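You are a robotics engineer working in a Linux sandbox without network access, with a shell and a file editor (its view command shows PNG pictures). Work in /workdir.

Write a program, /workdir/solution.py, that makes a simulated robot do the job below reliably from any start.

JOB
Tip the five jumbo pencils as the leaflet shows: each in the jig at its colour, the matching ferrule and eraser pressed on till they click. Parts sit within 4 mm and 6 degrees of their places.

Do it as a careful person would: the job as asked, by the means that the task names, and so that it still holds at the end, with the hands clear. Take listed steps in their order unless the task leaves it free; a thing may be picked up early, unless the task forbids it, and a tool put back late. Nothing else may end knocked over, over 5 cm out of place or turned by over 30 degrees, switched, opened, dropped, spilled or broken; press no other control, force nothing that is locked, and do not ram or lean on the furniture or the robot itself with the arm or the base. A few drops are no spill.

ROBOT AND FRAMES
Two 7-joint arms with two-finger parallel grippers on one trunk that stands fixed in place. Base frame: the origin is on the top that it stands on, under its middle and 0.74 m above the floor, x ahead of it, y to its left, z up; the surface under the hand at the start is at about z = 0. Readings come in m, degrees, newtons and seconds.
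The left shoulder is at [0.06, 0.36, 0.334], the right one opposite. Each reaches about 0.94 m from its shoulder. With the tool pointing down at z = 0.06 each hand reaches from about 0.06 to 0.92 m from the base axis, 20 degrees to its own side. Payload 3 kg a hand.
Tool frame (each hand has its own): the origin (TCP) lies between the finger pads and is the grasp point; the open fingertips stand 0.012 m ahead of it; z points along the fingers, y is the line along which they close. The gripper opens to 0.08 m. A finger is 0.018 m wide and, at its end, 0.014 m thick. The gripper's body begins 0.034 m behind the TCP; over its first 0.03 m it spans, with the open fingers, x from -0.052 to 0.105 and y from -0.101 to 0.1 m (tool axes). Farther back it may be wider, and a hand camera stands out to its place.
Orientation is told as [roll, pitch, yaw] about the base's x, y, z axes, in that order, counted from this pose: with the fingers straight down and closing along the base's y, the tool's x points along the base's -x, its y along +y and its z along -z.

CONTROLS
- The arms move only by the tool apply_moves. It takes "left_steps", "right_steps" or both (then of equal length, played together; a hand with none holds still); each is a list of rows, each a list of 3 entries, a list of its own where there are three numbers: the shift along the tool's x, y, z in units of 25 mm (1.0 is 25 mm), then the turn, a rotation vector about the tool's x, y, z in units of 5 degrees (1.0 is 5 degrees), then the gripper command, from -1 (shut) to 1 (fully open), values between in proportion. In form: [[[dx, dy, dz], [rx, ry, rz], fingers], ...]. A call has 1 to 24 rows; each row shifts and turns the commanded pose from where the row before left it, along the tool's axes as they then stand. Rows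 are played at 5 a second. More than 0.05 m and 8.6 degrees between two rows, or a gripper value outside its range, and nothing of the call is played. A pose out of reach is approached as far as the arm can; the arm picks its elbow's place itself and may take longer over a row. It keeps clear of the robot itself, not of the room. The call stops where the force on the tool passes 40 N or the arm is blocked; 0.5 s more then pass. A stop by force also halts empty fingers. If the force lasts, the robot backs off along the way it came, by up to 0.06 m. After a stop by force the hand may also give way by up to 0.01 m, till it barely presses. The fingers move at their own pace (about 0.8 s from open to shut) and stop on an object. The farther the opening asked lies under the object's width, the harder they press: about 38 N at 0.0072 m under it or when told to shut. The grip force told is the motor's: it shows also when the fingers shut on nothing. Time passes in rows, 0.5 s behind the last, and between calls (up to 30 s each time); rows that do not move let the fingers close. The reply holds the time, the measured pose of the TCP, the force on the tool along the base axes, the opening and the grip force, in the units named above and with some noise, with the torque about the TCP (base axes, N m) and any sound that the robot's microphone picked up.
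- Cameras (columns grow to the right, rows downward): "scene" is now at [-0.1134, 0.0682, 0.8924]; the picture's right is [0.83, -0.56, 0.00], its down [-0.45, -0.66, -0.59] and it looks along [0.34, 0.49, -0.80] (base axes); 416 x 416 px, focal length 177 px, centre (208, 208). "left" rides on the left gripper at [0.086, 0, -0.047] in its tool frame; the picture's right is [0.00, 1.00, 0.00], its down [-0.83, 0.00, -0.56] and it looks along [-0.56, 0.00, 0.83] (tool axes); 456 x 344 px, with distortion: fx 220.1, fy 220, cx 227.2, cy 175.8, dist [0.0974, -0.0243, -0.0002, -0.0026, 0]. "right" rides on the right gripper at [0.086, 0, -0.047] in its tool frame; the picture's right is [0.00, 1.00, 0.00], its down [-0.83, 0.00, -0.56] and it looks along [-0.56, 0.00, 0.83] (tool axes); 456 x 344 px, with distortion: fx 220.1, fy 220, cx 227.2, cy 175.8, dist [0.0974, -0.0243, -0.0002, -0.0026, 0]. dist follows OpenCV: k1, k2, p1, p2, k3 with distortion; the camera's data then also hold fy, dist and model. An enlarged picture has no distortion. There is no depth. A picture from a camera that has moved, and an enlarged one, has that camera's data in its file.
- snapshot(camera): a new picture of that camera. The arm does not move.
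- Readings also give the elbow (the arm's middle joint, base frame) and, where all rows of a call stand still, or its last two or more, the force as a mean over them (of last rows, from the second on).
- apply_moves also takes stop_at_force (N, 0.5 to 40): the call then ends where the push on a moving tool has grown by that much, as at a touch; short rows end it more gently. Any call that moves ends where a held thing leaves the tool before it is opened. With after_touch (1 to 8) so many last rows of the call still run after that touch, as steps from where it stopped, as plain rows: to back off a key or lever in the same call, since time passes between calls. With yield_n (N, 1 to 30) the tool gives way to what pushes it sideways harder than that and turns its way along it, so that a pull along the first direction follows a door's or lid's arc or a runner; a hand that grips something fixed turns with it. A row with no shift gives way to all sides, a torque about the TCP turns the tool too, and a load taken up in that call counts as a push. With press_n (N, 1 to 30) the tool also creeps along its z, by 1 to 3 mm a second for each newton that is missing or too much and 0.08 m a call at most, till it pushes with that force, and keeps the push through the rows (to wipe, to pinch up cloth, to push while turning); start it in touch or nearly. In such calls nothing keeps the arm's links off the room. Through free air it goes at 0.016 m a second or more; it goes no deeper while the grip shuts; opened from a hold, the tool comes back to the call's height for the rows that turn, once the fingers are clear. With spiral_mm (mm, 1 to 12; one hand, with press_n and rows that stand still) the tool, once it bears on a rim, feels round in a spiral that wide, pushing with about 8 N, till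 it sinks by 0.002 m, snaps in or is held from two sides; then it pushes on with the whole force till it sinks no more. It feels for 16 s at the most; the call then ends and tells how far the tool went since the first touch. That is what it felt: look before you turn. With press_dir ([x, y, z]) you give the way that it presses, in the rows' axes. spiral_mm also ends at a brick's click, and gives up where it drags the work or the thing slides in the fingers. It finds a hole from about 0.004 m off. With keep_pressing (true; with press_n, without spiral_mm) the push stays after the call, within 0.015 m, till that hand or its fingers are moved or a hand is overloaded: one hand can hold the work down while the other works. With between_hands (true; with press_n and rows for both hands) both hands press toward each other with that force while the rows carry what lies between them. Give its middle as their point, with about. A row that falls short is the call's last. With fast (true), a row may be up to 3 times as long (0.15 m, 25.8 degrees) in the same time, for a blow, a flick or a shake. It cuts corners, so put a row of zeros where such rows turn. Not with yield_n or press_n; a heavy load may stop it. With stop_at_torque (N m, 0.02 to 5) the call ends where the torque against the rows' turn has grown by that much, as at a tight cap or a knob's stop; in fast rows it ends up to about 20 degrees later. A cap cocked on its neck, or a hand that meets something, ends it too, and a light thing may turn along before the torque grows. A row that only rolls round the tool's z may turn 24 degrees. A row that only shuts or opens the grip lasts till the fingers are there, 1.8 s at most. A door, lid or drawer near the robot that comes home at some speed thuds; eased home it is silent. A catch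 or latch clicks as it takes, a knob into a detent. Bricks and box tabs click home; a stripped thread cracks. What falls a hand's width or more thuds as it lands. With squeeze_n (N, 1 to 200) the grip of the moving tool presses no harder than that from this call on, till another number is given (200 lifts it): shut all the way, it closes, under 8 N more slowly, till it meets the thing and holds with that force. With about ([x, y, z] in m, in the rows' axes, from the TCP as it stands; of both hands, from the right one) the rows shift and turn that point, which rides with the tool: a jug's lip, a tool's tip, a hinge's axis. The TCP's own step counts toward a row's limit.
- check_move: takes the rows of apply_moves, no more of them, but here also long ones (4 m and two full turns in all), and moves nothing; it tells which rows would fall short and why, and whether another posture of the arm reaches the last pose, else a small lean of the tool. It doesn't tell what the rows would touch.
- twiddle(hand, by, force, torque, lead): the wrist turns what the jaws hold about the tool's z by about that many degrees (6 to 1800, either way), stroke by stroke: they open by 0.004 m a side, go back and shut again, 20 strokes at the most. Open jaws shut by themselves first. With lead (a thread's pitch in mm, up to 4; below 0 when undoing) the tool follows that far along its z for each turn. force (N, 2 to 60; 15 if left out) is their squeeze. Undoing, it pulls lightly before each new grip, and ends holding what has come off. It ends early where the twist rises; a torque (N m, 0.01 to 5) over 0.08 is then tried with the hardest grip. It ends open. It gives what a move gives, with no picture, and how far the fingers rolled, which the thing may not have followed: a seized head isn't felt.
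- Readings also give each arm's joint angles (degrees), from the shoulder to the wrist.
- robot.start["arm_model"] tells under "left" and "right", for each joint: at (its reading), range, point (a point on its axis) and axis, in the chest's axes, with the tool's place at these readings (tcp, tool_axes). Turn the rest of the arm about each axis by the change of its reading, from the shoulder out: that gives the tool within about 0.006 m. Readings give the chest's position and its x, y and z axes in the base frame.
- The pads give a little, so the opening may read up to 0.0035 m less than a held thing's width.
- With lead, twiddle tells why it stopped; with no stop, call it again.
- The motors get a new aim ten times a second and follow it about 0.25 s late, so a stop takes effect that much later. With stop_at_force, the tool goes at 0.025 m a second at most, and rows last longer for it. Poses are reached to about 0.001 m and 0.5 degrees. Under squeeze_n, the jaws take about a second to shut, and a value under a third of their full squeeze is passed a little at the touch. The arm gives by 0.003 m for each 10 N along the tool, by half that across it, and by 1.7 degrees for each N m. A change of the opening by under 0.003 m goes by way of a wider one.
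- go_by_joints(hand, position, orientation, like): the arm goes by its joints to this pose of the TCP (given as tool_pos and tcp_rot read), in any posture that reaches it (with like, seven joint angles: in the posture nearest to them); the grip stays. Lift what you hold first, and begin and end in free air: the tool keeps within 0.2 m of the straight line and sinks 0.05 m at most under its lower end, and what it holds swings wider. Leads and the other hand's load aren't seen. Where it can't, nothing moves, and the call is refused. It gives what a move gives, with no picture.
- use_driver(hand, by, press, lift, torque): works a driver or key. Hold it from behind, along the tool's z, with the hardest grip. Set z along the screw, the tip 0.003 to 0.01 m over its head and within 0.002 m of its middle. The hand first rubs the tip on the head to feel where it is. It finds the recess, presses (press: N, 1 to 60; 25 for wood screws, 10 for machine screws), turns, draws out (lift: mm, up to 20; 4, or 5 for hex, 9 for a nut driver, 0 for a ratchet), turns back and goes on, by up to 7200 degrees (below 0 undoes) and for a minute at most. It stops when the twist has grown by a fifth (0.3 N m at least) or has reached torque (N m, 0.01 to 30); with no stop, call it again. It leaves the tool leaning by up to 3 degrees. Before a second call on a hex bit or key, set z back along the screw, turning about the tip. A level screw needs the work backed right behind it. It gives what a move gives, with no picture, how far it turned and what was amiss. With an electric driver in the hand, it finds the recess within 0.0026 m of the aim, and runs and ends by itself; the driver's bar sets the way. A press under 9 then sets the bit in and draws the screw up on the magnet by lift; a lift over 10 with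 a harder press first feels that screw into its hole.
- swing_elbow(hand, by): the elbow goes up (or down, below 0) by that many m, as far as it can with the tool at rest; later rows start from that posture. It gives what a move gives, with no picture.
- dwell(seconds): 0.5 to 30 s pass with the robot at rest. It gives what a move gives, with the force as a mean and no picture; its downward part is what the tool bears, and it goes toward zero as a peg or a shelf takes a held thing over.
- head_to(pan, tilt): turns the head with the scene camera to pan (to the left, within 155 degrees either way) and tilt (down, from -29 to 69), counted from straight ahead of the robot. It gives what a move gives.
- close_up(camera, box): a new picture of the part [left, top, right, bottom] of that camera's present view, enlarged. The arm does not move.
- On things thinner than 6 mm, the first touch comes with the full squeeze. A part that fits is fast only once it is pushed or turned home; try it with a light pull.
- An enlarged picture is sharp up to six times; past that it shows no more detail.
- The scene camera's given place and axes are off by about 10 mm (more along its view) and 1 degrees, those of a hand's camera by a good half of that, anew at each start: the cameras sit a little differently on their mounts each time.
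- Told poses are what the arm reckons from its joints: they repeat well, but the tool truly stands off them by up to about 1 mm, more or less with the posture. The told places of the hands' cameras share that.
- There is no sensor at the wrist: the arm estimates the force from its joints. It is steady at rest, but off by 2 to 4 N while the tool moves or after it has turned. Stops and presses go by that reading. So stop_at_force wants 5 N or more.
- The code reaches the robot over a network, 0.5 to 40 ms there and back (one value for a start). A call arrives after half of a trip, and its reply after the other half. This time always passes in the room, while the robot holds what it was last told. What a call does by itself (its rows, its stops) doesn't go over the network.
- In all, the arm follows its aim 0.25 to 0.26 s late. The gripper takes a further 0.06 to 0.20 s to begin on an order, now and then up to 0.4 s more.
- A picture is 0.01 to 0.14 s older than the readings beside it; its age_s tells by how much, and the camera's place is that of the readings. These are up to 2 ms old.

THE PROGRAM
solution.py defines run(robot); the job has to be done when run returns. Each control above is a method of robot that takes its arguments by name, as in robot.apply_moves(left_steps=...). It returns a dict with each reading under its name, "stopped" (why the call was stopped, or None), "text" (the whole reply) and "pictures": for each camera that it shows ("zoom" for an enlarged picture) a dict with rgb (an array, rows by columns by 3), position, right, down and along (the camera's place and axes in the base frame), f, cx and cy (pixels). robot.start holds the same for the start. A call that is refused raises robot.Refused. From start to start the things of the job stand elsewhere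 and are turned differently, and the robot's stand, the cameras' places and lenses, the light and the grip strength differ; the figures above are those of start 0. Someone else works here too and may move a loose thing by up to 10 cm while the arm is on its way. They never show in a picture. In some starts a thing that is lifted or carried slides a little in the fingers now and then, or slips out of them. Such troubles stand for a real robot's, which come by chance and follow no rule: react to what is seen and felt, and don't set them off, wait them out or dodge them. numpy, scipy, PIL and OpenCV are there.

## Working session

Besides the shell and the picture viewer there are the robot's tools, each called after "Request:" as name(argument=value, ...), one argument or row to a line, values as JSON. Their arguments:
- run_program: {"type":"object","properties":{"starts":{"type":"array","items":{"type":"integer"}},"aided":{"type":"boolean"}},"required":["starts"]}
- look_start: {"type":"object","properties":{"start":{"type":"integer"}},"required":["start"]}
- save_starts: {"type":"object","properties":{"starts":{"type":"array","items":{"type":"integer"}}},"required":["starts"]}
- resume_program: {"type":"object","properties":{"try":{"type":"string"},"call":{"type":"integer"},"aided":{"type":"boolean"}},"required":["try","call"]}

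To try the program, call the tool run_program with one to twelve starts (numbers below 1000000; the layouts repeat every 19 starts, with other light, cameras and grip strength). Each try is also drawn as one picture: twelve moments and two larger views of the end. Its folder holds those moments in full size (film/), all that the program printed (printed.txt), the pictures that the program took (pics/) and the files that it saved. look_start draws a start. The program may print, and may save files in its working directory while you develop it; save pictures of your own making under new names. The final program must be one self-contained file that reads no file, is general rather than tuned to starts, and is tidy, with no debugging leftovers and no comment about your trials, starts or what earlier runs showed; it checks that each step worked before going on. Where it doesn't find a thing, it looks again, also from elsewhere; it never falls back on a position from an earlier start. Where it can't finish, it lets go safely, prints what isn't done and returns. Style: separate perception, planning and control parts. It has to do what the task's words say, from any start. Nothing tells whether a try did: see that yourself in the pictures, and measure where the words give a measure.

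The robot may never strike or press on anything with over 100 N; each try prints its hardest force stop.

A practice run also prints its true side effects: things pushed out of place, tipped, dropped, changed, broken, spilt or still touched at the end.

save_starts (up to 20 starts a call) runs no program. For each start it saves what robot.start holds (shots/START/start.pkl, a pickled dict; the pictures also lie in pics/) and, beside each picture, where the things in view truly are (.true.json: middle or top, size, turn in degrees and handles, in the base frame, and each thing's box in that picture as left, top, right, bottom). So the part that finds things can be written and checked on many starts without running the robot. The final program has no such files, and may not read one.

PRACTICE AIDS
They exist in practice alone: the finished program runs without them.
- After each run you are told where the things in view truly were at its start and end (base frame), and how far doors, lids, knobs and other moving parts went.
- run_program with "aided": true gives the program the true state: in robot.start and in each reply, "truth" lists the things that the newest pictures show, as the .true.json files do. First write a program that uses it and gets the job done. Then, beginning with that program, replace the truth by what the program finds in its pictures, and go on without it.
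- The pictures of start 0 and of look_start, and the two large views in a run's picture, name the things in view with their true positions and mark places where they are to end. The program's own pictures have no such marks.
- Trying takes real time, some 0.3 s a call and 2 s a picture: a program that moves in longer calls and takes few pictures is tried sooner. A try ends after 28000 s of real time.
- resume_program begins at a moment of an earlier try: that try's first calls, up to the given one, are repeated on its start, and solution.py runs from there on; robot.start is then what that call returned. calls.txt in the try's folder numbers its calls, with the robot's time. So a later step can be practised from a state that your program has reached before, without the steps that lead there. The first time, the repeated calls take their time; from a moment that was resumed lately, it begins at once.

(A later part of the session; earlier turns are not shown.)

```bash
cd /workdir && cat src/1_model.py src/8_job.py
```

```text
"""Tip five jumbo pencils: stand each in the jig at its colour, then press on ferrules and erasers.

The file has five parts: models, perception, planning, control and the job itself.
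Lengths are in metres and angles in degrees, in the base frame unless said otherwise.
"""
import itertools
from collections import Counter
from dataclasses import dataclass, field, replace
from functools import cached_property, lru_cache

import cv2
import numpy as np
from scipy.optimize import least_squares
from scipy.spatial.distance import cdist
from scipy.spatial.transform import Rotation

# ======================================================================================
# Models: geometry, the parts, the robot and the bench
# ======================================================================================

X, Y, UP = np.eye(3)
UPRIGHT = 0.85   # a rod whose axis rises more steeply than this stands; otherwise it lies


class Mishap(Exception):
    """A step could not be planned, or did not turn out as intended."""


class NoWay(Mishap):
    """An arm cannot get where it was to go; nothing has been disturbed."""


def unit(vector):
    return vector / np.linalg.norm(vector, axis=-1, keepdims=True)


def turn(axis, degrees):
    """Rotation matrix about a unit axis (a stack of them for an array of angles)."""
    return Rotation.from_rotvec(np.multiply.outer(np.radians(degrees), axis)).as_matrix()


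def angle_between(a, b):
    return np.degrees(np.arccos(np.clip(unit(a) @ unit(b), -1, 1)))


def axes_along(axis):
    """Axes whose z is the given direction and whose y is level."""
    level = np.cross(UP, axis)
    level = unit(level) if np.linalg.norm(level) > 1e-6 else Y
    return np.column_stack([np.cross(level, axis), level, axis])


@dataclass(frozen=True, eq=False)
class Pose:
    p: np.ndarray
    R: np.ndarray = field(default_factory=lambda: np.eye(3))

    def __matmul__(self, other):
        return Pose(self.p + self.R @ other.p, self.R @ other.R)

    def inverse(self):
        return Pose(-self.R.T @ self.p, self.R.T)

    def apply(self, points):
        return np.asarray(points) @ self.R.T + self.p

    def shifted(self, by):
        return Pose(self.p + by, self.R)


@dataclass(frozen=True, eq=False)
class Solid:
    """A box whose cross-section is grown by a radius; with no width, a cylinder along its z."""
    pose: Pose
    half: tuple
    radius: float = 0.0

    @staticmethod
    def cylinder(start, end, radius):
        start, end = np.asarray(start, float), np.asarray(end, float)
        pose = Pose((start + end) / 2, axes_along(unit(end - start)))
        return Solid(pose, (0, 0, np.linalg.norm(end - start) / 2), radius)

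    @staticmethod
    def slab(foot, size, radius=0.0):
        return Solid(foot.shifted(UP * size[2] / 2), tuple(np.divide(size, 2)), radius)

    @property
    def top(self):
        return self.pose.p[2] + self.half[2]

    def corners(self, margin):
        signs = np.array(list(itertools.product((-1, 1), repeat=3)))
        return self.pose.apply(signs * np.add(self.half, self.radius + margin))

    def distance(self, points):
        return rounded_box_distance((points - self.pose.p) @ self.pose.R, self.half, self.radius)


def rounded_box_distance(local_points, half, radius):
    x, y, z = np.moveaxis(np.abs(local_points) - half, -1, 0)
    return _corner_distance(_corner_distance(x, y) - radius, z)


def _corner_distance(a, b):
    return np.hypot(np.maximum(a, 0), np.maximum(b, 0)) + np.minimum(np.maximum(a, b), 0)


@dataclass(frozen=True)
class Patch:
    """A stretch of a rod that has one tint."""
    circles: tuple             # (height, radius) of the circles that bound it
    finish: str = "paint"
    shown_below: float = 1.0   # above this, another patch covers its outline
    swell: float = 0.00005     # how much thicker or thinner it may look

    def tint(self, colour, height):
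        """Close to the bench, which it mirrors, yellow metal looks as dull as brass."""
        if self.finish == "metal" and colour == "yellow" and height < 0.05:
            return "brass"
        return "wood" if self.finish == "wood" else colour


@dataclass(frozen=True, eq=False)
class Kind:
    """A sort of part. All are round rods; heights count from the rod's foot."""
    name: str
    radius: float
    length: float
    seat: float      # height of the foot over the bench once assembled
    entry: float     # how far it goes into or onto its mate
    bare: float      # length at the foot that the fingers leave free
    slide: float     # how far it may slide out of the fingers unnoticed
    play: float      # how far apart the spots lie at which its seat is felt for
    patches: tuple


COLOURS = ("red", "yellow", "green", "blue", "purple")   # along the jig, as the leaflet has it
PENCIL = Kind("pencil", 0.0066, 0.138, 0.006, 0.030, 0.108, 0.0235, 0.0033,
              (Patch(((0, 0.0065), (0.130, 0.0065)), shown_below=0.129, swell=0.001),
               Patch(((0.130, 0.0054), (0.137, 0.0054), (0.138, 0.0045)), "wood"),
               Patch(((0.138, 0.002),))))
FERRULE = Kind("ferrule", 0.007, 0.018, 0.136, 0.008, 0.007, 0.0045, 0.0022,
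               (Patch(((0, 0.0068), (0.018, 0.0068)), "metal"),))
ERASER = Kind("eraser", 0.0055, 0.021, 0.146, 0.008, 0.0115, 0.0045, 0.002,
              (Patch(((0, 0.0045), (0.001, 0.0054), (0.020, 0.0054), (0.021, 0.0045))),))
KINDS = (PENCIL, FERRULE, ERASER)                        # in the order of the leaflet's steps

JIG_SIZE = (0.052, 0.248, 0.036)
JIG_EARS_SIZE = (0.028, 0.288, 0.009)
JIG_PITCH = 0.048
LABEL_SIZE = (0.012, 0.028)
LABEL_OFFSET = -0.018
BLOCK_SIZE = (0.216, 0.060, 0.032)
BLOCK_PITCH = 0.042
BLOCK_FLOOR = 0.008
BOARD_SIZE = (0.216, 0.090, 0.012)
LEAFLET_SIZE = (0.193, 0.420, 0.265)
LEAFLET_RIDGE = 0.152   # how far its top lies behind its front edge
MAST = [Solid.cylinder((0, 0, 0), (0, 0, 0.09), 0.054),   # the stand of the scene camera
        Solid(Pose(np.array([0.01, 0, 0.096])), (0.062, 0.026, 0.016), 0.005),
        Solid.cylinder((0, 0, 0.11), (-0.15, 0, 0.95), 0.034)]


def jig_point(colour, across=0.0, height=JIG_SIZE[2]):
    """A point at the station of that colour, in the jig's own frame."""
    return np.array([across, (2 - COLOURS.index(colour)) * JIG_PITCH, height])


@dataclass(eq=False)
class Part:
    """Its pose lies at the middle of its foot, z along it; None while its place is unknown."""
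    kind: Kind
    colour: str
    pose: Pose = None
    fitted: bool = False
    sense: int = 0   # a tip's ends look alike, yet one alone clicks: its foot (1), its top (-1)

    def __str__(self):
        return f"{self.colour} {self.kind.name}"

    @property
    def axis(self):
        return self.pose.R[:, 2]

    @property
    def upright(self):
        return self.axis[2] > UPRIGHT

    @property
    def inverted(self):
        return self.upright and self.sense < 0

    @property
    def stacked(self):
        return self.upright and self.pose.p[2] > PENCIL.bare

    @property
    def span(self):
        """The stretch of its length to go by in pictures."""
        if self.stacked:
            return self.kind.entry, 1
        return (self.kind.length - 0.05 if self.upright else -1), 1

    @property
    def middle(self):
        return self.at(self.kind.length / 2)

    @property
    def ends(self):
        return np.array([self.at(0), self.at(self.kind.length)])

    @property
    def poses(self):
        """The poses to grip it by: plumb if it stands; if a tip lies, with either end as foot."""
        if self.upright:
            return [Pose(self.at(self.kind.bare + 0.01) - UP * (self.kind.bare + 0.01))]
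        ends = np.maximum(self.ends, (-np.inf, -np.inf, self.kind.radius))
        both = [Pose(foot, axes_along(unit(top - foot))) for foot, top in (ends, ends[::-1])]
        if self.kind is PENCIL or self.sense:
            return [both[int(self.sense < 0)]]
        return both

    def note(self, pose):
        """Take a new pose. What is known of its ends holds if it is still about where it was."""
        now = replace(self, pose=pose)
        stayed = pose and self.pose and np.linalg.norm(now.middle - self.middle) < 0.03
        self.sense *= round(now.axis @ self.axis) if stayed else 0
        self.pose = pose

    def at(self, height):
        return self.pose.p + self.axis * height

    def solid(self):
        return Solid.cylinder(*self.ends, self.kind.radius + 0.0015)


@dataclass
class Bench:
    """What is known of the things around the robot."""
    parts: list
    jig: Pose = None
    leaflets: list = field(default_factory=list)
    trays: list = field(default_factory=list)     # the pencil block and the tip board
    clutter: list = field(default_factory=list)

    def part(self, kind, colour):
        return next(p for p in self.parts if p.kind is kind and p.colour == colour)

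    def stack(self, part):
        """The parts of the same colour that go under this one, from the jig up."""
        return [self.part(kind, part.colour) for kind in KINDS[:KINDS.index(part.kind)]]

    def seat(self, part):
        return Pose(self.jig.apply(jig_point(part.colour, height=part.kind.seat)))

    def loose_tips(self):
        return [part for part in self.parts
                if part.kind is not PENCIL and part.pose is not None and not part.fitted]

    def tips_near(self, parts):
        """The other loose tips that may be in the way of these parts, the nearest first."""
        distances = {tip: min((np.linalg.norm(tip.middle - p.middle) for p in parts), default=1)
                     for tip in self.loose_tips() if tip not in parts}
        return sorted((tip for tip in distances if distances[tip] < 0.06), key=distances.get)

    def ready_parts(self):
        """The parts that are still to be fitted and have all that goes under them in place."""
        return [part for part in self.parts
                if not part.fitted and all(under.fitted for under in self.stack(part))]

    def seated_solids(self, part):
        """The other parts that may be in their seats by the time this one is due."""
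        return [replace(other, pose=self.seat(other)).solid() for other in self.parts
                if other.kind.seat < part.kind.seat
                or other.kind is part.kind and other.colour != part.colour]

    def jig_solids(self):
        if self.jig is None:
            return []
        return [Solid.slab(self.jig, size, 0.0005) for size in (JIG_SIZE, JIG_EARS_SIZE)]

    def block_holes(self):
        return [block.pose.apply(X * step * BLOCK_PITCH) for block in self.trays
                if block.top > BOARD_SIZE[2] + 0.005 for step in range(-2, 3)]

    def walls(self):
        """Bounds for the arms: the bench's depth, and their own room or that of the kit."""
        across = 0.0 if self.jig is None else self.jig.p[1]
        middles = (X * 1.71, X * -1.3, Y * (1 + max(0.7, across + 0.55)),
                   Y * (-1 + min(-0.7, across - 0.7)))
        return [Solid(Pose(middle), (1, 1, 2)) for middle in middles]

    def furniture(self):
        return MAST + self.walls() + self.jig_solids() + self.leaflets + self.trays + self.clutter

    def part_solids(self, without=()):
        names = [str(part) for part in without]
        return [p.solid() for p in self.parts if p.pose is not None and str(p) not in names]

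    def solids(self, without=()):
        return self.furniture() + self.part_solids(without)

    def rested(self, kind, pose):
        """A part's pose, raised if it was seen lower than the surface under it allows."""
        middle = pose.apply(UP * kind.length / 2)
        if pose.R[2, 2] > UPRIGHT:
            return pose.shifted(UP * max(0, -pose.p[2]))
        return pose.shifted(UP * np.clip(self.ground(middle) + kind.radius - middle[2], 0, 0.004))

    def ground(self, point):
        """Height of the surface under a point."""
        spot = np.array([point[0], point[1], 0.004])
        return max([s.top for s in self.jig_solids() + self.trays if s.distance(spot) < -s.radius],
                   default=0.0)


def leaflet_solids(front):
    """The two leaning faces of a tent card, from the pose of its front edge."""
    depth, width, height = LEAFLET_SIZE
    ridge = np.array([LEAFLET_RIDGE, 0, height])
    return [Solid(front @ Pose((foot + ridge) / 2, axes_along(unit(ridge - foot))),
                  (0.002, width / 2 + 0.004, np.linalg.norm(ridge - foot) / 2 + 0.008), 0.006)
            for foot in (X * 0, X * depth)]


FULL_OPENING = 0.08
FINGERTIP = 0.012
FINGER_HALF_WIDTH = 0.009
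PAD_CORNER = (0.009, 0.0094, 0.0109)
TOOL_DOWN = np.diag([-1.0, 1.0, -1.0])
CAMERA_MOUNT = Pose(np.array([0.086, 0, -0.047]), turn(Y, -34.2) @ turn(UP, 90))
# The robot's own guard keeps these balls (x, y, z, radius) round the hand off the arms' feet.
GUARDED = np.array([(0, 0.08, -0.055, 0.041), (0, -0.08, -0.055, 0.041),
                    (-0.008, 0, -0.06, 0.063), (0.084, 0, -0.068, 0.041)])


def tool_axes(yaw, pitch):
    """Tool pointing down; a positive pitch leans the hand away from its camera's side."""
    return turn(UP, yaw) @ turn(Y, pitch) @ TOOL_DOWN


def _box_skin(x, y, z, spacing):
    ticks = [np.linspace(a, b, int(np.ceil((b - a) / spacing)) + 1) for a, b in (x, y, z)]
    grid = np.stack(np.meshgrid(*ticks, indexing="ij"), -1)
    skin = np.ones(grid.shape[:3], bool)
    skin[1:-1, 1:-1, 1:-1] = False
    return grid[skin]


def finger_points(opening):
    """Points on the finger at +y, in the tool frame."""
    width = (-FINGER_HALF_WIDTH, FINGER_HALF_WIDTH)
    return np.vstack([_box_skin(width, (0, 0.0145), (-0.009, FINGERTIP), 0.0055),
                      _box_skin((-0.01, 0.01), (0.008, 0.021), (-0.019, -0.012), 0.008),
                      _box_skin((-0.011, 0.011), (0.01, 0.026), (-0.036, -0.022), 0.008)
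                      ]) + Y * opening / 2


@lru_cache(maxsize=None)
def hand_points(opening):
    """Points on the hand in the tool frame, and the margin that each has to keep."""
    finger = finger_points(opening)
    body = np.vstack([_box_skin((-0.019, 0.019), (-0.1, 0.1), (-0.066, -0.036), 0.0125),
                      _box_skin((-0.029, 0.029), (-0.1, 0.1), (-0.16, -0.08), 0.017),
                      _box_skin((-0.052, -0.03), (-0.016, 0.016), (-0.098, -0.048), 0.012),
                      _box_skin((-0.075, -0.04), (-0.08, 0.08), (-0.14, -0.13), 0.02),
                      _box_skin((0.03, 0.08), (-0.005, 0.005), (-0.09, -0.074), 0.012),
                      CAMERA_MOUNT.apply(_box_skin((-0.012, 0.012), (-0.012, 0.012),
                                                   (-0.028, -0.004), 0.012))])
    points = np.vstack([finger, finger * (1, -1, 1), body])
    return points, np.r_[np.zeros(2 * len(finger)), np.full(len(body), 0.004)]


class ArmModel:
    """Kinematics and bulk of an arm. The left one is the mirror image of the right one."""

    UPPER = np.array([0.0825, 0, 0.316])
    FORE = np.array([-0.0825, 0, 0.384])
    HAND = np.array([-0.088, 0, 0.207])
< truncated lines 381-489 >
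... goal in ((self.other(arm), PARKED), (arm, joints)):
            if mover is arm or joint_distance(mover.joints, goal) > 12:
                still = self.other(mover)
                room = Room(mover.model, self.bench.solids() + list(keep_out),
                            still.model.balls(still.joints), mover.opening, mover.load)
                mover.follow(room.route(mover.joints, goal))

    def visit(self, arm, postures, keep_out=()):
        """Yields at each of these postures that the arm gets to."""
        for joints in postures:
            try:
                self.travel(arm, joints, keep_out)
            except Mishap as mishap:
                print(f"Leaving out a viewpoint: {mishap}")
            else:
                yield

    def withdraw(self, arm):
        """Open a hand that holds nothing, and raise it to where it came down from."""
        if not arm.has_load():
            arm.load = None
            arm.set_fingers(APPROACH_OPENING)
        if arm.hover is not None and arm.hover.p[2] - arm.tool.p[2] > 0.02:
            arm.lift()
            arm.head_for(arm.hover)

    # --- Getting to know the bench

    def look_down(self, ahead, across, keep_out=(), arm=None):
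        """A view of the bench around a point, in a list; an empty one if it is out of reach."""
        arm = arm or self.nearer_arm(across)
        arm.set_fingers(FULL_OPENING)
        room = self.planner.room(arm.side, self.bench.solids() + list(keep_out), FULL_OPENING)
        joints = room.posture(station(ahead, across))
        if joints is None:
            return []
        return [arm.panorama() for _ in self.visit(arm, [joints], keep_out)]

    def survey(self, keep_out=(), wider=0.0):
        stations = zip(itertools.cycle((0.25, 0.42)), np.arange(0.35 + wider, -0.5 - wider, -0.1))
        return [view for ahead, aside in stations
                for view in self.look_down(ahead, self.bench.jig.p[1] + aside, keep_out)]

    def get_ready(self):
        """Raise the hands, find the jig, calibrate the cameras and find everything else."""
        for arm in self.arms:
            arm.head_for(arm.tool.shifted(UP * (0.40 - arm.tool.p[2])))
            out = arm.tool.p - arm.model.shoulder
            bearing = np.clip(np.degrees(np.arctan2(out[1], out[0])), -30, 30)
            arm.head_for(Pose(arm.model.shoulder + turn(UP, bearing) @ (0.37, 0, 0.07), arm.tool.R))
        unknown = [Solid.slab(Pose(X), (3, 3, 0.28))]
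        for spot in itertools.product((0.3, 0.4), (0.15, -0.15, 0.45, -0.45, 0.3, 0, -0.3)):
            self.bench.jig = find_jig(self.look_down(*spot, unknown))
            if self.bench.jig:
                break
        else:
            raise Mishap("the jig was not found")
        views = self.survey(unknown)
        for arm in self.arms[::-1]:
            own = [view for view in views if view.lens is arm.lens]
            self.calibrate(arm, own + self.look_down(0.3, arm.model.side * 0.1, unknown, arm))
        self.bench.jig = self.jigs[self.nearer_arm(self.bench.jig.p[1])]
        read_bench(views, self.bench)

    def calibrate(self, arm, views):
        jig = self.bench.jig
        unknown = [Solid.slab(Pose(X), (3, 3, 0.16)),
                   Solid.slab(Pose(X * (jig.p[0] + 0.6)), (1, 3, 0.27))]
        labels = jig.apply([jig_point(colour, LABEL_OFFSET) for colour in COLOURS])
        room = self.planner.room(arm.side, self.bench.solids() + unknown, FULL_OPENING)
        postures = calibration_postures(room, labels.mean(0))
        close_views = [arm.picture_of(labels, 0.04) for _ in self.visit(arm, postures, unknown)]
        self.travel(arm, PARKED, unknown)
        self.jigs[arm] = calibrate(arm.lens, views + close_views, views, jig)

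    def look_again(self, wider=0.0):
        """Empty the hands and survey the bench afresh; gives the parts seen in their seats."""
        self.empty_hands()
        return read_bench(self.survey(wider=wider), self.bench)

    # --- Keeping an eye on a part

    def watch(self, arm, part, views):
        """Look at a part where it ought to be, if that is in view, and correct its pose."""
        if part.fitted or part.stacked:
            leeway = MATE
        else:
            leeway = LYING if not part.upright else LEANING if part.kind is PENCIL else STANDING
        spine = np.linspace(part.at(max(0, part.span[0])), part.ends[1], 5)
        view = arm.picture_of(spine, 0.025)
        if view.sees(spine).mean() < 0.5:
            return
        if fit_rod([view], part.kind, part.colour, part.pose, leeway, part.span).match < 0.18:
            raise Mishap(f"the {part} is not where it was")
        views.append(view)
        seen = fit_rod(views, part.kind, part.colour, part.pose, leeway, part.span)
        part.pose = self.bench.rested(part.kind, seen.pose)

    def pinpoint(self, arm, part, views):
        """Watch a part under the hand from both sides, where there is room for that."""
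        room = self.planner.room(arm.side, self.bench.solids(), arm.opening, arm.load)
        for lookout in room.lookouts(arm.tool, arm.joints):
            arm.head_for(lookout)
            self.watch(arm, part, views)

    def watch_load(self, arm):
        """Check that the load is still there, and correct how it sits in the fingers."""
        part, grip = arm.load.part, arm.load.grip
        if not arm.has_load():
            raise Mishap(f"the {part} slipped out")
        upright_pencil = part.kind is PENCIL and arm.load_pose.R[2, 2] > UPRIGHT
        if upright_pencil and arm.opening < TENON_OPENING:
            grip = grip @ Pose(UP * (np.linalg.norm(grip.p) - PENCIL.length - 0.008))
        view = arm.picture_of((arm.tool @ grip).apply(np.outer((0, part.kind.bare), UP)), 0.02)
        if upright_pencil:
            grip = grip @ Pose(-UP * pencil_slide(view, view.tool @ grip))
        seen = fit_rod([view], part.kind, part.colour, view.tool @ grip, HELD, (-1, part.kind.bare))
        if seen.match > 0.5:
            grip = between_pads(replace(part, pose=seen.pose), view.tool, arm.opening, grip)
        arm.load.grip = grip

    # --- Handling a part

    def hover(self, arm, descent):
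        self.planner.shunned.append(descent.tool)
        self.travel(arm, descent.hover)
        if not arm.can_descend(descent.tool):
            raise NoWay(f"the {arm.side} arm does not reach down")

    def rise(self, arm):
        """Go back up from a descent that has served its purpose."""
        arm.head_for(arm.hover)
        self.planner.shunned.pop()

    def pick(self, arm, part, grip, descent):
        arm.set_fingers(opening_for(grip))
        self.hover(arm, descent)
        room, views = self.planner.room(arm.side, self.bench.solids([part]), arm.opening), []
        for look in (self.watch, self.pinpoint):
            look(arm, part, views)
            goal = tool_on(part.poses, grip, descent.tool)
            if room.hand_gap(goal) < min(0, room.hand_gap(descent.tool)) - 0.002:
                raise Mishap(f"there is no room to grip the {part}")
            arm.glide(goal.shifted(UP * PLUMB_RISE))
        arm.edge(goal.p - arm.tool.p)
        arm.set_fingers(0)
        if not arm.holds(part.kind, grip):
            raise Mishap(f"the fingers missed the {part}")
        arm.load = Load(part, between_pads(part, arm.tool, arm.opening, grip))
        part.note(arm.load_pose)
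        part.pose = None
        arm.lift()
        self.rise(arm)
        self.watch_load(arm)

    def carry(self, arm, goals):
        """Bring the load over the best of these goals; gives the tool's pose for that goal."""
        room = self.planner.room(arm.side, self.bench.solids(), opening_for(arm.load.grip))
        descent = best_descent(room, goals, arm.load.grip)
        if descent is None:
            raise Mishap(f"there is no room to put the {arm.load.part} down")
        self.hover(arm, descent)
        return descent.tool

    def let_go(self, arm, pose):
        """Leave the load at that pose, and see that it stays."""
        load, arm.load = arm.load, None
        load.part.pose = pose
        arm.set_fingers(opening_for(load.grip))
        arm.lift()
        self.watch(arm, load.part, [])

    def line_up(self, arm):
        """Bring the load plumb over its hole or its mate; gives the pose that it is to end in."""
        part, kind = arm.load.part, arm.load.part.kind
        seat = Pose(self.jigs[arm].apply(jig_point(part.colour, height=kind.seat)))
        goal = self.carry(arm, [seat])
        above = UP * (kind.entry + PLUMB_RISE)
        arm.glide(goal.shifted(above))
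        for mate in self.bench.stack(part)[-1:]:
            mate.pose = seat.shifted(UP * (mate.kind.seat - kind.seat))
            self.pinpoint(arm, mate, [])
            seat = Pose(mate.ends[1] - UP * kind.entry)
        self.watch_load(arm)
        arm.glide(tool_on([seat], arm.load.grip, goal).shifted(above))
        return seat

    def insert(self, arm, aims):
        """Lower the load's foot to one of these points after another, till it clears the rim."""
        part, kind = arm.load.part, arm.load.part.kind
        arm.probe(aims[0] + UP * (kind.entry + 0.005) - arm.load_pose.p)
        for aim in aims:
            rest = aim - arm.load_pose.p
            arm.lower(0.001 - rest[2], aside=rest * (1, 1, 0))
            if not arm.has_load():
                raise Mishap(f"the {part} slipped out")
            if arm.clicked or arm.load_pose.p[2] - aim[2] < kind.slide:
                return
            arm.lift(0.006)
        raise Mishap(f"the {part} did not go home")

    def thumb(self, arm, part):
        """Press on the top of a tip with the shut fingers."""
        arm.set_fingers(0)
        edges = arm.tool.apply([(x, 0, FINGERTIP) for x in (-0.008, 0.008)])
        arm.edge(part.ends[1] + UP * 0.005 - edges[edges[:, 2].argmin()])
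        if not arm.lower(0.011) and not arm.clicked:
            raise Mishap(f"the {part} is not felt in its seat")
        if not arm.clicked:
            arm.press(15)
        arm.lift()

    def mount(self, arm, spin):
        """Put the load in its seat, and press a tip till it clicks.

        A tip that goes right home and stays silent is the wrong way up; it is left there, loose.
        """
        part = arm.load.part
        seat = self.line_up(arm)
        arm.clicked = False
        self.insert(arm, seat.p + search_pattern(part.kind, arm.tool, spin))
        if not arm.clicked and part.kind is not PENCIL:
            arm.press(9)
        if not arm.clicked and arm.load_pose.p[2] < seat.p[2] - 0.008:
            raise Mishap(f"the {part} went past its seat")
        part.fitted = arm.clicked or part.kind is PENCIL
        self.let_go(arm, seat)
        if not part.fitted:
            self.thumb(arm, part)
            part.fitted, part.sense = arm.clicked, 1 if arm.clicked else -1
        self.rise(arm)

    def set_down(self, arm, places):
        goal = self.carry(arm, [place.shifted(UP * 0.004) for place in places])
        place = goal @ arm.load.grip
        self.watch_load(arm)
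        arm.glide(tool_on([place], arm.load.grip, goal).shifted(UP * PLUMB_RISE))
        rest = 0 if place.R[2, 2] > UPRIGHT else arm.load.part.kind.radius
        arm.lower(arm.load_pose.p[2] - rest + 0.001)
        self.let_go(arm, arm.load_pose)
        self.rise(arm)

    def persist(self, arm, step, variants):
        """Try a step in each of its variants till it works, as long as the hand has its load."""
        for variant in variants[:-1]:
            try:
                return step(arm, variant)
            except Mishap as mishap:
                self.withdraw(arm)
                if arm.load is None:
                    raise
                print(f"Trying again: {mishap}")
        return step(arm, variants[-1])

    def empty_hands(self):
        for arm in self.arms:
            self.withdraw(arm)
        for arm in self.arms:
            if arm.load is not None:
                places = [place for lying in (False, True)
                          for place in self.planner.places(arm.load.part, lying)]
                self.persist(arm, self.set_down, [[place.shifted(UP * slack) for place in places]
                                                  for slack in (0, 0.005, 0.01)])

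    # --- The steps of the leaflet

    def carry_out(self, move):
        self.empty_hands()
        arm = next(arm for arm in self.arms if arm.side == move.side)
        self.pick(arm, move.part, move.grip, move.descent)
        if move.places:
            self.persist(arm, self.set_down, [move.places] * 3)
        else:
            self.persist(arm, self.mount, (0, 30, -30, 60))

    def assemble(self):
        """Fit all pencils, then all ferrules, then all erasers; after a setback, look afresh."""
        setbacks, stale = self.setbacks, False
        while ready := [part for part in self.bench.ready_parts() if setbacks[part] < TRIES]:
            due = sorted((p for p in ready if p.kind is ready[0].kind), key=lambda p: setbacks[p])
            part, move = due[0], None
            try:
                if stale:
                    self.look_again(wider=0.07 * setbacks[part] if part.pose is None else 0)
                    stale = False
                    continue
                found = [p for p in due if p.pose is not None]
                if not found:
                    raise Mishap(f"the {part} has not been found")
                move = self.planner.next_move(found)
                part = move.part
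                self.carry_out(move)
            except Mishap as mishap:
                print(f"Setback: {mishap}")
                if isinstance(mishap, NoWay) and move and not any(arm.load for arm in self.arms):
                    self.planner.rule_out(move)
                    setbacks[part] += 0.25
                else:
                    setbacks[part] += 1 if move else 2
                    stale = True

    def work(self):
        try:
            self.get_ready()
        except Mishap as mishap:
            print(f"Starting over: {mishap}")
            self.get_ready()
        for _ in range(2):
            if len(self.done) < len(self.bench.parts):
                self.assemble()
                self.done = {part for part in self.look_again() if part.fitted}

    def stand_back(self):
        """Let go of anything that is still held, and park both arms."""
        self.empty_hands()
        self.travel(min(self.arms, key=lambda arm: joint_distance(arm.joints, PARKED)), PARKED)


def run(robot):
    job = Job(robot)
    for step in (job.work, job.stand_back):
        try:
            step()
        except Mishap as mishap:
            print(f"Cannot go on: {mishap}")
    undone = [str(part) for part in job.bench.parts if part not in job.done]
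    if undone:
        print("Not fitted, or not seen in place:", ", ".join(undone))
    else:
        print("All five pencils stand in the jig with their ferrules and erasers clicked on.")
```

```bash
cd /workdir && cat src/6_grips.py
```

```text
# --- Grips, and the ways down to a part and to its seat

APPROACH_OPENING = 0.026
UPRIGHT_SLANTS = (0, 12, -12, 25, -25, 38, 46, 51, 54)
RIGHTING_SLANTS = (-42, -48, -55, -63, 63, -72, 72)
LYING_SLANTS = (90, -78, 78, -63, 63, -48, 48)


@dataclass
class Load:
    part: Part
    grip: Pose   # the part's pose in the tool frame


@dataclass
class Descent:
    """A tool pose, and the posture above it from which the tool goes down."""
    tool: Pose
    hover: np.ndarray
    cost: float


def grip_pose(kind, slant, lying, bare, aside=0.0):
    """A part between the pads, slanted against the fingers, with its foot sticking out."""
    axes = tool_axes(0, slant).T
    out = -axes[:, 2]
    side = 1 if out[0] > 0 else -1
    through = np.array([aside, 0, 0.004])
    if lying:
        lowest_corner = np.array([-side * FINGER_HALF_WIDTH, 0, FINGERTIP])
        through = lowest_corner + side * np.cross(Y, out) * (kind.radius - 0.0015)
    to_edges = ((side * FINGER_HALF_WIDTH, 0, FINGERTIP) - through)[::2]
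    in_pads = (np.abs(to_edges) / np.maximum(np.abs(out[::2]), 1e-6)).min()
    return Pose(through + out * (in_pads + bare + 0.0025 * min(1, abs(slant) / 35)), axes)


def grips(part, for_seating):
    """The ways of holding a part as it stands or lies."""
    kind = part.kind
    if part.upright and not part.inverted:
        return [grip_pose(kind, slant, False, kind.bare, aside) for slant in UPRIGHT_SLANTS
                for aside in ((0,) if for_seating else (0, 0.004, -0.004))]
    if for_seating or part.inverted:
        return [grip_pose(kind, slant, True, kind.bare) for slant in RIGHTING_SLANTS]
    return list(fetching_grips(kind, 360 // len(part.poses)))


def fetching_grips(kind, most_skew):
    """Grips that only serve to shift a lying part: a tip may also be held askew or end to end."""
    middle = Pose(UP * kind.length / 2)
    offsets = np.linspace(-0.054, 0.054, 7) if kind is PENCIL else (0, 0.005, -0.005, 0.009, -0.009)
    for slant, offset in itertools.product(LYING_SLANTS, offsets):
        at_middle = grip_pose(kind, slant, True, kind.length / 2 - 0.012 + offset) @ middle
        inside = min(FINGER_HALF_WIDTH - abs(at_middle.p[0]), FINGERTIP - at_middle.p[2])
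        for skew in range(0, most_skew, 180 if kind is PENCIL else 10):
            if kind is PENCIL or inside > (0.002 if 10 < skew % 90 < 80 else -0.001):
                yield Pose(at_middle.p, at_middle.R @ turn(X, skew)) @ middle.inverse()


def tight_grips(part):
    """More grips to fetch a part with: shallower ones, and ones with it nearer to one finger."""
    kind = part.kind
    if part.upright and not part.inverted:
        choices = [grip_pose(kind, slant, False, bare, aside) for slant in range(-27, 56, 2)
                   for bare in (kind.bare, min(kind.bare + 0.004, kind.length - 0.007))
                   for aside in (0, 0.004)]
    else:
        choices = [grip.shifted(UP * out) for grip in grips(part, False) for out in (0, 0.002)]
    return [grip.shifted(Y * aside) for grip in choices for aside in (0, 0.0035, -0.0035)]


def pared(solid, bench):
    """A solid with no more margin round it than a careful move needs."""
    if solid in MAST:
        return solid
    if solid in bench.clutter:
        return replace(solid, half=tuple(np.subtract(solid.half, (0.01, 0.01, 0.018)).clip(0)))
    return Solid(solid.pose, tuple(solid.half - UP * 0.002),
                 solid.radius - 0.0045 * (solid.top > 0.1))


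def is_askew(grip):
    return abs(grip.R[1, 2]) > 0.1


def opening_for(grip):
    """How wide the fingers stand while they pass a part."""
    return APPROACH_OPENING + min(0.008, 0.02 * abs(grip.R[1, 2]))


def tools_around(poses, grip):
    """The tool poses that hold a part at these poses in this grip, closing along a level line."""
    return [Pose(pose.p, pose.R @ spin) @ grip.inverse() for pose in poses
            for spin in turn(UP, range(0, 360, 10 if pose.R[2, 2] > UPRIGHT else 180))]


def tool_on(poses, grip, planned):
    """A planned tool pose, moved to where the part or its seat has now been seen."""
    return min(tools_around(poses, grip), key=lambda tool: np.linalg.norm(tool.R - planned.R))


def between_pads(part, tool, opening, planned):
    """How a part sits in the tool once the fingers have centred it, foot and top as planned."""
    middle, axis = tool.inverse().apply(part.middle) * (1, 0, 1), part.axis @ tool.R
    askew = opening > 2 * part.kind.radius + 0.001
    axis = unit(axis * (1, askew, 1)) * np.sign(axis @ planned.R[:, 2])
    level = unit(np.cross(axis, planned.R[:, 0]))
    return Pose(middle - axis * part.kind.length / 2,
                np.column_stack([np.cross(level, axis), level, axis]))


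def search_pattern(kind, tool, spin):
    """Shifts at which to feel for a seat; a long part strays most along the pads."""
    steps = [(0, 0), (1, 0), (-1, 0), (0, 1), (0, -1)] + [(2, 0), (-2, 0)] * (kind is PENCIL)
    across = turn(UP, spin) @ unit(tool.R[:, 1] * (1, 1, 0))
    return np.array(steps) @ [np.cross(across, UP), across] * kind.play


def best_descent(room, poses, grip, budget=np.inf):
    """The roomiest and easiest descent to a part at one of these poses; None if over budget."""
    options = [(room.crowding(tool) + (angle_between(tool.R[:, 2], -UP) / 45) ** 2, tool)
               for tool in tools_around(poses, grip)]
    best = None
    for cost, tool in sorted(options, key=lambda option: option[0]):
        joints = room.posture(tool) if cost < budget else None
        if joints is None:
            continue
        below = room.unease(joints)
        wanted = TRAVEL_HEIGHT + np.linalg.norm(grip.p) - tool.p[2]
        outward = unit((tool.p - room.model.shoulder) * (1, 1, 0))
        for lean in (0, 0.4, 0.8):
            if cost + lean + below < budget:
                hover, rise = room.climb(joints, wanted, lean * outward)
                whole = cost + lean + max(below, room.unease(hover)) + 20 * (wanted - rise)
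                if rise >= min(0.06, wanted) and whole < budget:
                    best, budget = Descent(tool, hover, whole), whole - 0.05
    return best


def free_places(solids, kind, lying, around, count=9):
    """Poses for a part, standing or lying, on the clearest spots of the bench."""
    obstacles = Obstacles(solids)
    spots = [np.array([x, around[1] + y, 0.0])
             for x in np.arange(0.18, 0.47, 0.02) for y in np.arange(-0.5, 0.5, 0.02)]

    def room_at(spot):
        low, high = (obstacles.gaps((spot + UP * height)[None], reach=0.17).min(initial=0.17)
                     for height in (0.005, 0.1))
        return min(low - kind.length / 2, 0.4 * high) - 0.03 * np.linalg.norm(spot - around)

    chosen = []
    for spot in sorted(spots, key=room_at, reverse=True):
        if len(chosen) < count and all(np.linalg.norm(spot - other) > 0.09 for other in chosen):
            chosen.append(spot)
    poses = [Pose(spot) for spot in chosen]
    if lying:
        poses = [Pose(spot + UP * kind.radius - axis * kind.length / 2, axes_along(axis))
                 for spot in chosen for axis in turn(UP, range(0, 360, 30)) @ X]
    spine = np.outer(np.linspace(0, kind.length, 12), UP)
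    return [pose for pose in poses if obstacles.gaps(pose.apply(spine)).min(initial=1) > 0.02]


@dataclass
class Move:
    """A part to pick, by which arm and how, and the places to leave it at (none for its seat)."""
    part: Part
    side: str
    grip: Pose
    descent: Descent
    cost: float
    places: list = None


def easy_cost(part):
    """Where seating a part costs more than this, other moves that may ease it come first."""
    return 7.0 if part.upright else 10.0


class Planner:
    """Decides which part is to go where next."""

    def __init__(self, bench, models):
        self.bench = bench
        self.models = models
        self.shunned = []   # the tool poses of attempts that have not succeeded
        self._barred = {side: [] for side in models}
        self._shifts = Counter()
        self._later_costs = {}

    def room(self, side, solids, opening=APPROACH_OPENING, load=None):
        """An arm's room while the other one is parked."""
        other = next(model for name, model in self.models.items() if name != side)
        return Room(self.models[side], solids, other.balls(PARKED), opening, load,
                    self.shunned, self._barred[side])

    def next_move(self, due):
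        """A move that seats one of the parts that are due, or that makes way for that."""
        move = next(filter(None, self._moves(due)), None)
        if move is None:
            raise Mishap(f"there is no way to grip the {due[0]}")
        self._shifts[move.part] += bool(move.places)
        return move

    def rule_out(self, move):
        """Take note that the arm did not get to the beginning of this move."""
        self._barred[move.side].append(move.descent.tool)
        self._shifts[move.part] -= 0.75 * bool(move.places)

    def places(self, part, lying):
        solids = self.bench.solids([part]) + self.bench.seated_solids(part)
        return free_places(solids, part.kind, lying, self.bench.jig.p)

    def _moves(self, due):
        """Moves in their order of preference, with None for those that are not possible."""
        yield from (self._aside(part, np.inf) for part in due if part.inverted)
        due = [part for part in due if not part.inverted]
        if any(part.kind is PENCIL for part in due):
            yield from self._precautions()
        for share in (1, 1.5, np.inf):
            for part in due:
                yield self._seating(part, self.bench.solids([part]), share * easy_cost(part))
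            for part in due + self.bench.tips_near(due):
                yield self._aside(part, share * easy_cost(part) - 2)
        yield from (self._aside(part, np.inf, tight=True) for part in due)

    def _precautions(self):
        """Moves of the tips that will be hard to get at once the pencils stand in the jig."""
        tips = sorted(self.bench.loose_tips(), key=self._later_cost)
        trapped = [tip for tip in tips if np.isinf(self._later_cost(tip))]
        yield from (self._aside(tip, self._later_cost(tip)) for tip in tips
                    if self._later_cost(tip) > easy_cost(tip))
        yield from (self._aside(tip, 2 * easy_cost(tip)) for tip in self.bench.tips_near(trapped))
        yield from (self._aside(tip, np.inf, tight=True) for tip in trapped)

    def _picks(self, part, choices, solids, budget, spread=3):
        """The easiest beginnings of a move, with one of these grips."""
        picks = []
        for side, grip in itertools.product(self.models, choices):
            room, doubt = self.room(side, solids, opening_for(grip)), 3 * is_askew(grip)
            if descent := best_descent(room, part.poses, grip, budget - doubt):
                picks.append(Move(part, side, grip, descent, descent.cost + doubt))
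                budget = min(budget, picks[-1].cost + spread)
        return sorted(picks, key=lambda pick: pick.cost)[:14]

    def _complete(self, picks, places, solids, budget):
        """The easiest whole move that begins with one of these picks; None if over budget."""
        best = None
        for pick in picks:
            room = self.room(pick.side, solids, opening_for(pick.grip))
            goals = places or [self.bench.seat(pick.part)]
            if put := best_descent(room, goals, pick.grip, budget - pick.cost):
                best = replace(pick, cost=pick.cost + put.cost, places=places)
                budget = best.cost - 0.1
        return best

    def _seating(self, part, solids, budget):
        picks = self._picks(part, grips(part, True), solids, budget, spread=np.inf)
        return self._complete(picks, None, solids, budget)

    def _later_solids(self, part):
        """What may stand around a part by the time it is due."""
        gone = [p for p in self.bench.parts if p.fitted or p.kind.seat < part.kind.seat]
        return self.bench.solids([part, *gone]) + self.bench.seated_solids(part)

    def _later_cost(self, tip):
        """What it will cost to seat a tip from where it is now."""
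        if tip.pose not in self._later_costs:
            moves = (self._seating(tip, self._later_solids(tip), share * easy_cost(tip))
                     for share in (1, 2))
            self._later_costs[tip.pose] = next((move.cost for move in moves if move), np.inf)
        return self._later_costs[tip.pose]

    def _rated_places(self, part):
        """Free places for a part, each with the cost of seating the part from there."""
        there = [replace(part, pose=place)
                 for place in self.places(part, part.inverted or not part.upright)]
        costs = {moved.pose: np.inf for moved in there}
        for side, sample in itertools.product(self.models, there[:1]):
            room = self.room(side, self._later_solids(part))
            puts = {grip: put.cost for grip in grips(sample, True)
                    if (put := best_descent(room, [self.bench.seat(part)], grip))}
            for grip, moved in itertools.product(sorted(puts, key=puts.get)[:5:2], there):
                if pick := best_descent(room, moved.poses, grip, costs[moved.pose] - puts[grip]):
                    costs[moved.pose] = pick.cost + puts[grip]
        return costs

    def _aside(self, part, budget, tight=False):
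        """A move to a free place from which the part is easy to seat."""
        if self._shifts[part] >= (1 if np.isfinite(budget) else 6):
            return None
        solids = self.bench.solids([part])
        if tight:
            slim = [pared(solid, self.bench) for solid in solids]
            picks = self._picks(part, tight_grips(part), slim, budget)
        else:
            picks = self._picks(part, grips(part, False), solids, budget)
        costs = self._rated_places(part) if picks else {}
        least = min(costs.values(), default=0)
        choices = ([place for place in costs if costs[place] <= least + slack]
                   for slack in (1.5, 4, budget))
        return next(filter(None, (self._complete(picks, places, solids, budget)
                                  for places in choices if places)), None)
```

```bash
cd /workdir && cat src/7_control.py; cat dev/wrap.py
```

```text
# ======================================================================================
# Control: one arm with its gripper and its camera
# ======================================================================================

class Arm:
    ROW_SHIFT = 0.025
    ROW_TURN = 5.0
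    ROWS_PER_CALL = 24

    def __init__(self, robot, side, readings):
        self.side = side
        self.model = ArmModel(readings["arm_model"][side], readings["chest position"])
        self.lens = Lens()
        self.load = None
        self.clicked = False
        self.hover = None           # the pose in free air from which the hand has gone down
        self._robot = robot
        self._readings = readings   # shared by both arms
        self._camera = readings["pictures"][side]
        self._fingers = 1.0
        self._offsets = []          # of the tool's place as the pictures tell it from its reading

    def _reading(self, name):
        return np.array(self._readings[f"{self.side}_{name}"], float)

    @property
    def tool(self):
        turned = Rotation.from_euler("xyz", self._reading("tcp_rot"), degrees=True)
        offset = np.median(self._offsets or [np.zeros(3)], axis=0) + UP * self.lens.level
        return Pose(self._reading("tool_pos") + offset, turned.as_matrix() @ TOOL_DOWN)

    @property
    def load_pose(self):
        return self.tool @ self.load.grip

    @property
    def joints(self):
        return self._reading("joint angles")

    @property
    def opening(self):
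        return float(self._reading("opening"))

    def holds(self, kind, grip):
        """Whether the opening is that of such a part in that grip."""
        widest = np.hypot(2 * kind.radius, kind.length * is_askew(grip))
        return 2 * kind.radius - 0.005 < self.opening < widest + 0.002

    def has_load(self):
        return self.load is not None and self.holds(self.load.part.kind, self.load.grip)

    def _command(self, control, **arguments):
        try:
            reply = control(**arguments)
        except self._robot.Refused as refusal:
            raise Mishap(f"the {self.side} arm refused: {refusal}") from refusal
        self._readings.update(reply)
        self.clicked |= any(sound in str(reply.get("heard")) for sound in ("snap", "click"))
        return reply

    def _row(self, shift=(0, 0, 0), twist=(0, 0, 0)):
        return [np.divide(shift, self.ROW_SHIFT).tolist(), np.divide(twist, self.ROW_TURN).tolist(),
                self._fingers]

    def _rows_to(self, goal, step):
        start = self.tool
        shift = goal.p - start.p
        twist = Rotation.from_matrix(start.R.T @ goal.R).as_rotvec()
        count = 1 + int(max(np.linalg.norm(shift) / step,
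                            np.degrees(np.linalg.norm(twist)) / self.ROW_TURN))
        count = min(count, self.ROWS_PER_CALL - 1)
        axes = start.R @ Rotation.from_rotvec(np.outer(np.arange(count) / count, twist)).as_matrix()
        return [self._row(shift @ now / count, np.degrees(twist) / count) for now in axes]

    def _play(self, rows, **options):
        return self._command(self._robot.apply_moves, **{f"{self.side}_steps": rows}, **options)

    def _check(self, reply):
        if reply["stopped"]:
            raise Mishap(f"the {self.side} arm stopped: {reply['stopped']}")

    def _go(self, rows, **options):
        self._check(self._play(rows + [self._row()], **options))

    def follow(self, postures):
        """Go by the joints through these postures."""
        self.hover = None
        for joints in postures:
            tool = self.model.tool(joints)
            angles = Rotation.from_matrix(tool.R @ TOOL_DOWN).as_euler("xyz", degrees=True)
            try:
                reply = self._command(self._robot.go_by_joints, hand=self.side,
                                      position=tool.p.tolist(), orientation=angles.tolist(),
                                      like=joints.tolist())
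            except Mishap:
                self._trace(joints)
            else:
                self._check(reply)
        self._go([])
        self.hover = self.tool

    def _trace(self, goal):
        """Lead the tool, step by step, along the way that it would take by the joints."""
        count = 2 + int(joint_distance(self.joints, goal) / 6)
        for joints in np.linspace(self.joints, goal, count)[1:]:
            self.glide(self.model.tool(joints))
            astray = self.model.balls(self.joints)[0] - self.model.balls(joints)[0]
            if np.linalg.norm(astray[self.model.WRIST], axis=1).max() > 0.04:
                raise Mishap(f"the {self.side} arm strays from its way")

    def can_descend(self, goal):
        """Whether the arm can go straight to a point over this pose, and then down to it."""
        rows = self._rows_to(goal.shifted(UP * PLUMB_RISE), 0.02)
        rows.append(self._row(-UP * PLUMB_RISE @ goal.R))
        return "fall short" not in self._robot.check_move(**{f"{self.side}_steps": rows})["text"]

    def glide(self, goal, step=0.02, **options):
        """Go straight to a pose."""
        self._go(self._rows_to(goal, step), **options)
        if np.linalg.norm(self.tool.p - goal.p) > 0.006:
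            raise NoWay(f"the {self.side} arm fell short")

    def head_for(self, goal):
        """Go straight to a pose, or as near to it as the arm gets."""
        self._go(self._rows_to(goal, 0.02))

    def edge(self, shift):
        """Shift slowly without turning; a touch on the way is a mishap."""
        self.glide(self.tool.shifted(shift), step=0.003, stop_at_force=9)

    def probe(self, shift):
        """Shift slowly without turning; tells whether something was touched on the way."""
        rows = self._rows_to(self.tool.shifted(shift), 0.003) + [self._row()]
        return bool(self._play(rows, stop_at_force=9)["stopped"])

    def lift(self, height=PLUMB_RISE):
        """Go gently straight up, out of a hole or away from a part."""
        self._play(self._rows_to(self.tool.shifted(UP * height), 0.005), stop_at_force=20)

    def lower(self, depth, aside=(0, 0, 0)):
        """Shift aside, then go down slowly by that depth at most; tells whether it touched."""
        down = self._rows_to(self.tool.shifted(-UP * depth), 0.0015)
        return bool(self._play([self._row(aside @ self.tool.R)] + down, stop_at_force=7)["stopped"])

    def press(self, force):
        """Press straight down with a set force."""
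        self._play([self._row()] * 12, press_n=force, press_dir=(-UP @ self.tool.R).tolist())

    def set_fingers(self, opening):
        fingers = float(2 * opening / FULL_OPENING - 1)
        if fingers != self._fingers:
            self._fingers = fingers
            self._play([self._row()] * 4)

    def picture(self, box=(0, 0, 1, 1)):
        """An enlarged picture; the box is given in fractions of the camera's view."""
        height, width = self._camera["rgb"].shape[:2]
        box = np.multiply(box, (width, height, width, height)).tolist()
        shot = self._robot.close_up(camera=self.side, box=box)["pictures"]["zoom"]
        axes = Rotation.from_matrix(np.column_stack([shot["right"], shot["down"], shot["along"]]))
        told = Pose(np.array(shot["position"]), axes.as_matrix())
        self._offsets.append((told @ CAMERA_MOUNT.inverse()).p - self._reading("tool_pos"))
        return View(np.asarray(shot["rgb"], np.uint8), shot["f"],
                    np.array([shot["cx"], shot["cy"]]) - 0.5, told, self.lens, self.opening)

    def picture_of(self, points, border):
        """An enlarged picture of these points and a border around them."""
        local = (self.tool @ CAMERA_MOUNT @ self.lens.correction).inverse().apply(points)
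        scale = self._camera["f"] / np.maximum(local[:, 2:], 0.03)
        pixels = local[:, :2] * scale + (self._camera["cx"], self._camera["cy"])
        low, high = (pixels - border * scale).min(0), (pixels + border * scale).max(0)
        size = np.array(self._camera["rgb"].shape[1::-1])
        half = np.clip(((high - low) / size).max(), 1 / 6, 1) / 2
        middle = np.clip((low + high) / 2 / size, half, 1 - half)
        return self.picture(np.r_[middle - half, middle + half].clip(0, 1))

    def panorama(self):
        """The camera's whole view, three times as sharp as a single picture."""
        wide = self.picture()
        if self.lens.gains is None:
            self.lens.gains = grey_balance(wide.rgb)
        edges = ((0, 0.35), (0.32, 0.68), (0.65, 1))
        tiles = [self.picture((left, top, right, bottom))
                 for left, right in edges for top, bottom in edges]
        return stitch(wide, tiles, 3)


# ---- development wrapper (not part of the final program) ----
import pickle, time, traceback, sys
_LOG = open('o.txt', 'w'); _DUMP = []; _TRUTH = {}; _STATE = {}; _LAST = {}
def say(*a):
    print(*[np.round(x, 4).tolist() if isinstance(x, (np.ndarray, float)) else x for x in a], file=_LOG, flush=True)
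def dump(v, tag, **more):
    _DUMP.append(dict(png=cv2.imencode('.png', v.rgb)[1], f=v.f, centre=v.centre, told=(v.told.p, v.told.R), opening=v.opening,
                      side=_LAST.get('camera'), gains=v.lens.gains, corr=(v.lens.correction.p, v.lens.correction.R), level=v.lens.level, tag=tag, call=_LAST.get('n'),
                      truth=_LAST.get('truth'), st=dict(_STATE), **more))
class _Proxy:
    def __init__(s, r): s._r = r; s.start = r.start; s.Refused = r.Refused; _LAST['n'] = 0
    def __getattr__(s, name):
        fn = getattr(s._r, name)
        def call(**kw):
            _LAST['n'] += 1
            try: rep = fn(**kw)
            except s._r.Refused as e:
                say('   #%d' % _LAST['n'], name, 'REFUSED', e, kw if name != 'apply_moves' else ''); raise
            if name == 'close_up':
                tr = rep.get('truth'); _LAST['camera'] = kw['camera']
                _LAST['truth'] = tr['things'] if isinstance(tr, dict) else tr
            elif name == 'check_move':
                if 'every row' not in rep['text']: say('   check', rep['text'][:300])
            else:
                _STATE.update({k: v for k, v in rep.items() if k not in ('pictures', 'truth', 'text')})
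                h = kw.get('hand') or ('left' if 'left_steps' in kw else 'right')
                extra = [l for l in rep['text'].split('\n') if l.split(':')[0] not in s.start and 'joints allow' not in l and 'mean force' not in l]
                opts = {k: v for k, v in kw.items() if k in ('stop_at_force', 'press_n', 'spiral_mm')}
                if 'like' in kw: opts = dict(dq=round(float(np.abs(np.subtract(kw['like'], rep[h + '_joint angles'])).max()), 1))
                say('   #%d' % _LAST['n'], name[:2], h[0], rep['time'], rep[h + '_tool_pos'], rep[h + '_tcp_rot'], 'q', [round(x) for x in rep[h + '_joint angles']], 'F', rep[h + '_force'], rep[h + '_opening'], opts or '', rep['stopped'] or '', extra or '')
            return rep
        return call
_TN = {'pencil': 'jumbo pencil', 'ferrule': 'ferrule', 'eraser': 'eraser plug'}
_print = print
def print(*a, **k):
    _print(*a, **k)
    if 'file' not in k: _print('PRINT', *a, file=_LOG, flush=True)
def _pr(p): return None if p is None else (p.p, p.R)
def _truth_err(kind, pose, axes):
    T = [t for t in _LAST.get('truth') or [] if t['name'] == _TN[kind.name]]
    if not T: return ''
    m = pose.apply(UP * kind.length / 2); t = min(T, key=lambda t: np.linalg.norm(t['centre'] - m))
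    side = axes[:, 1]; e = (m - t['centre']) @ np.column_stack([np.cross(UP, side), side, UP])
    return 'err %s tilt %.1f/%s' % (np.round(e * 1000, 1).tolist(), angle_between(pose.R[:, 2], UP), t.get('tilt'))
_fit_rod = fit_rod
def fit_rod(views, kind, colour, guess, leeway, span=(-1, 1)):
    s = _fit_rod(views, kind, colour, guess, leeway, span)
    if views[-1].size[0] < 1000:
        v = views[-1]
        if not hasattr(v, 'n'):
            v.n = len(_DUMP); dump(v, 'held' if leeway is HELD else 'look', kind=kind.name, colour=colour, guess=_pr(guess), fit=_pr(s.pose), span=span)
        d = (s.pose.apply(UP * np.clip(span, 0, kind.length).mean()) - guess.apply(UP * np.clip(span, 0, kind.length).mean())) @ v.tool.R
        say('  fit v%d n%d' % (v.n, len(views)), colour, kind.name, 'HELD' if leeway is HELD else '', 'match %.2f' % s.match, 'moved', np.round(d * 1000, 1), _truth_err(kind, s.pose, v.tool.R), '| guess', _truth_err(kind, guess, v.tool.R))
    return s
_read_bench = read_bench
def read_bench(views, bench):
    for v in views: dump(v, 'survey')
    out = _read_bench(views, bench)
    sol = lambda S: [(s.pose.p, s.pose.R, s.half, s.radius) for s in S]
    _LAST['nb'] = _LAST.get('nb', 0) + 1
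    pickle.dump(dict(jig=_pr(bench.jig), parts=[(_pr(p.pose), p.fitted) for p in bench.parts], leaflets=sol(bench.leaflets), trays=sol(bench.trays), clutter=sol(bench.clutter)), open('bench%d.pkl' % _LAST['nb'], 'wb'))
    say('BENCH', '; '.join('%s%s %s%s' % (p.colour[0], p.kind.name[0], 'MISSING' if p.pose is None else np.round(p.middle, 3).tolist(), '' if p.pose is None or p.upright else 'L') for p in bench.parts), 'seated', len(out))
    return out
def _traced(name, fn):
    def call(self, *a, **k):
        say('>', name, *[getattr(x, 'side', x) for x in a if isinstance(x, (Arm, Part))], 'cpu', round(time.process_time()))
        try: return fn(self, *a, **k)
        except Mishap as m:
            if not hasattr(m, 'said'): m.said = say('!! MISHAP in', name, m)
            raise
    return call
for _n in ('pick', 'mount', 'set_down', 'look_again', 'calibrate', 'survey', 'stand_back'):
    if hasattr(Job, _n): setattr(Job, _n, _traced(_n, getattr(Job, _n)))
_next_move = Planner.next_move
def _nm(self, due):
    t = time.process_time(); m = _next_move(self, due)
    say('PLAN', m.part, m.side, 'cost %.1f' % m.cost, 'place', m.places and m.places[0].p, 'askew' * bool(is_askew(m.grip)), 'cpu %.1f' % (time.process_time() - t))
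    return m
Planner.next_move = _nm
_glide = Arm.glide
def _gl(self, goal, step=0.02, **o):
    before = self.tool.p; _glide(self, goal, step, **o)
    if step < 0.01: say('   edge off', np.round((self.tool.p - goal.p) * 1000, 1), 'was', np.round((before - goal.p) * 1000, 1))
Arm.glide = _gl
_real_run = run
def run(robot):
    t0 = time.time()
    try: _real_run(_Proxy(robot))
    except Exception:
        say(traceback.format_exc()); print('CRASH', traceback.format_exc()[-300:])
    finally:
        say('END real', round(time.time() - t0), 'cpu', round(time.process_time()), 'sim', _STATE.get('time'))
        pickle.dump(_DUMP, open('views.pkl', 'wb'))
_look_again = Job.look_again
def _la(self, wider=0.0):
    _LAST['looks'] = _LAST.get('looks', 0) + 1
    if _LAST['looks'] > 8 or max(self.setbacks.values(), default=0) > 3: raise RuntimeError('dev abort')
    return _look_again(self, wider)
Job.look_again = _la
```

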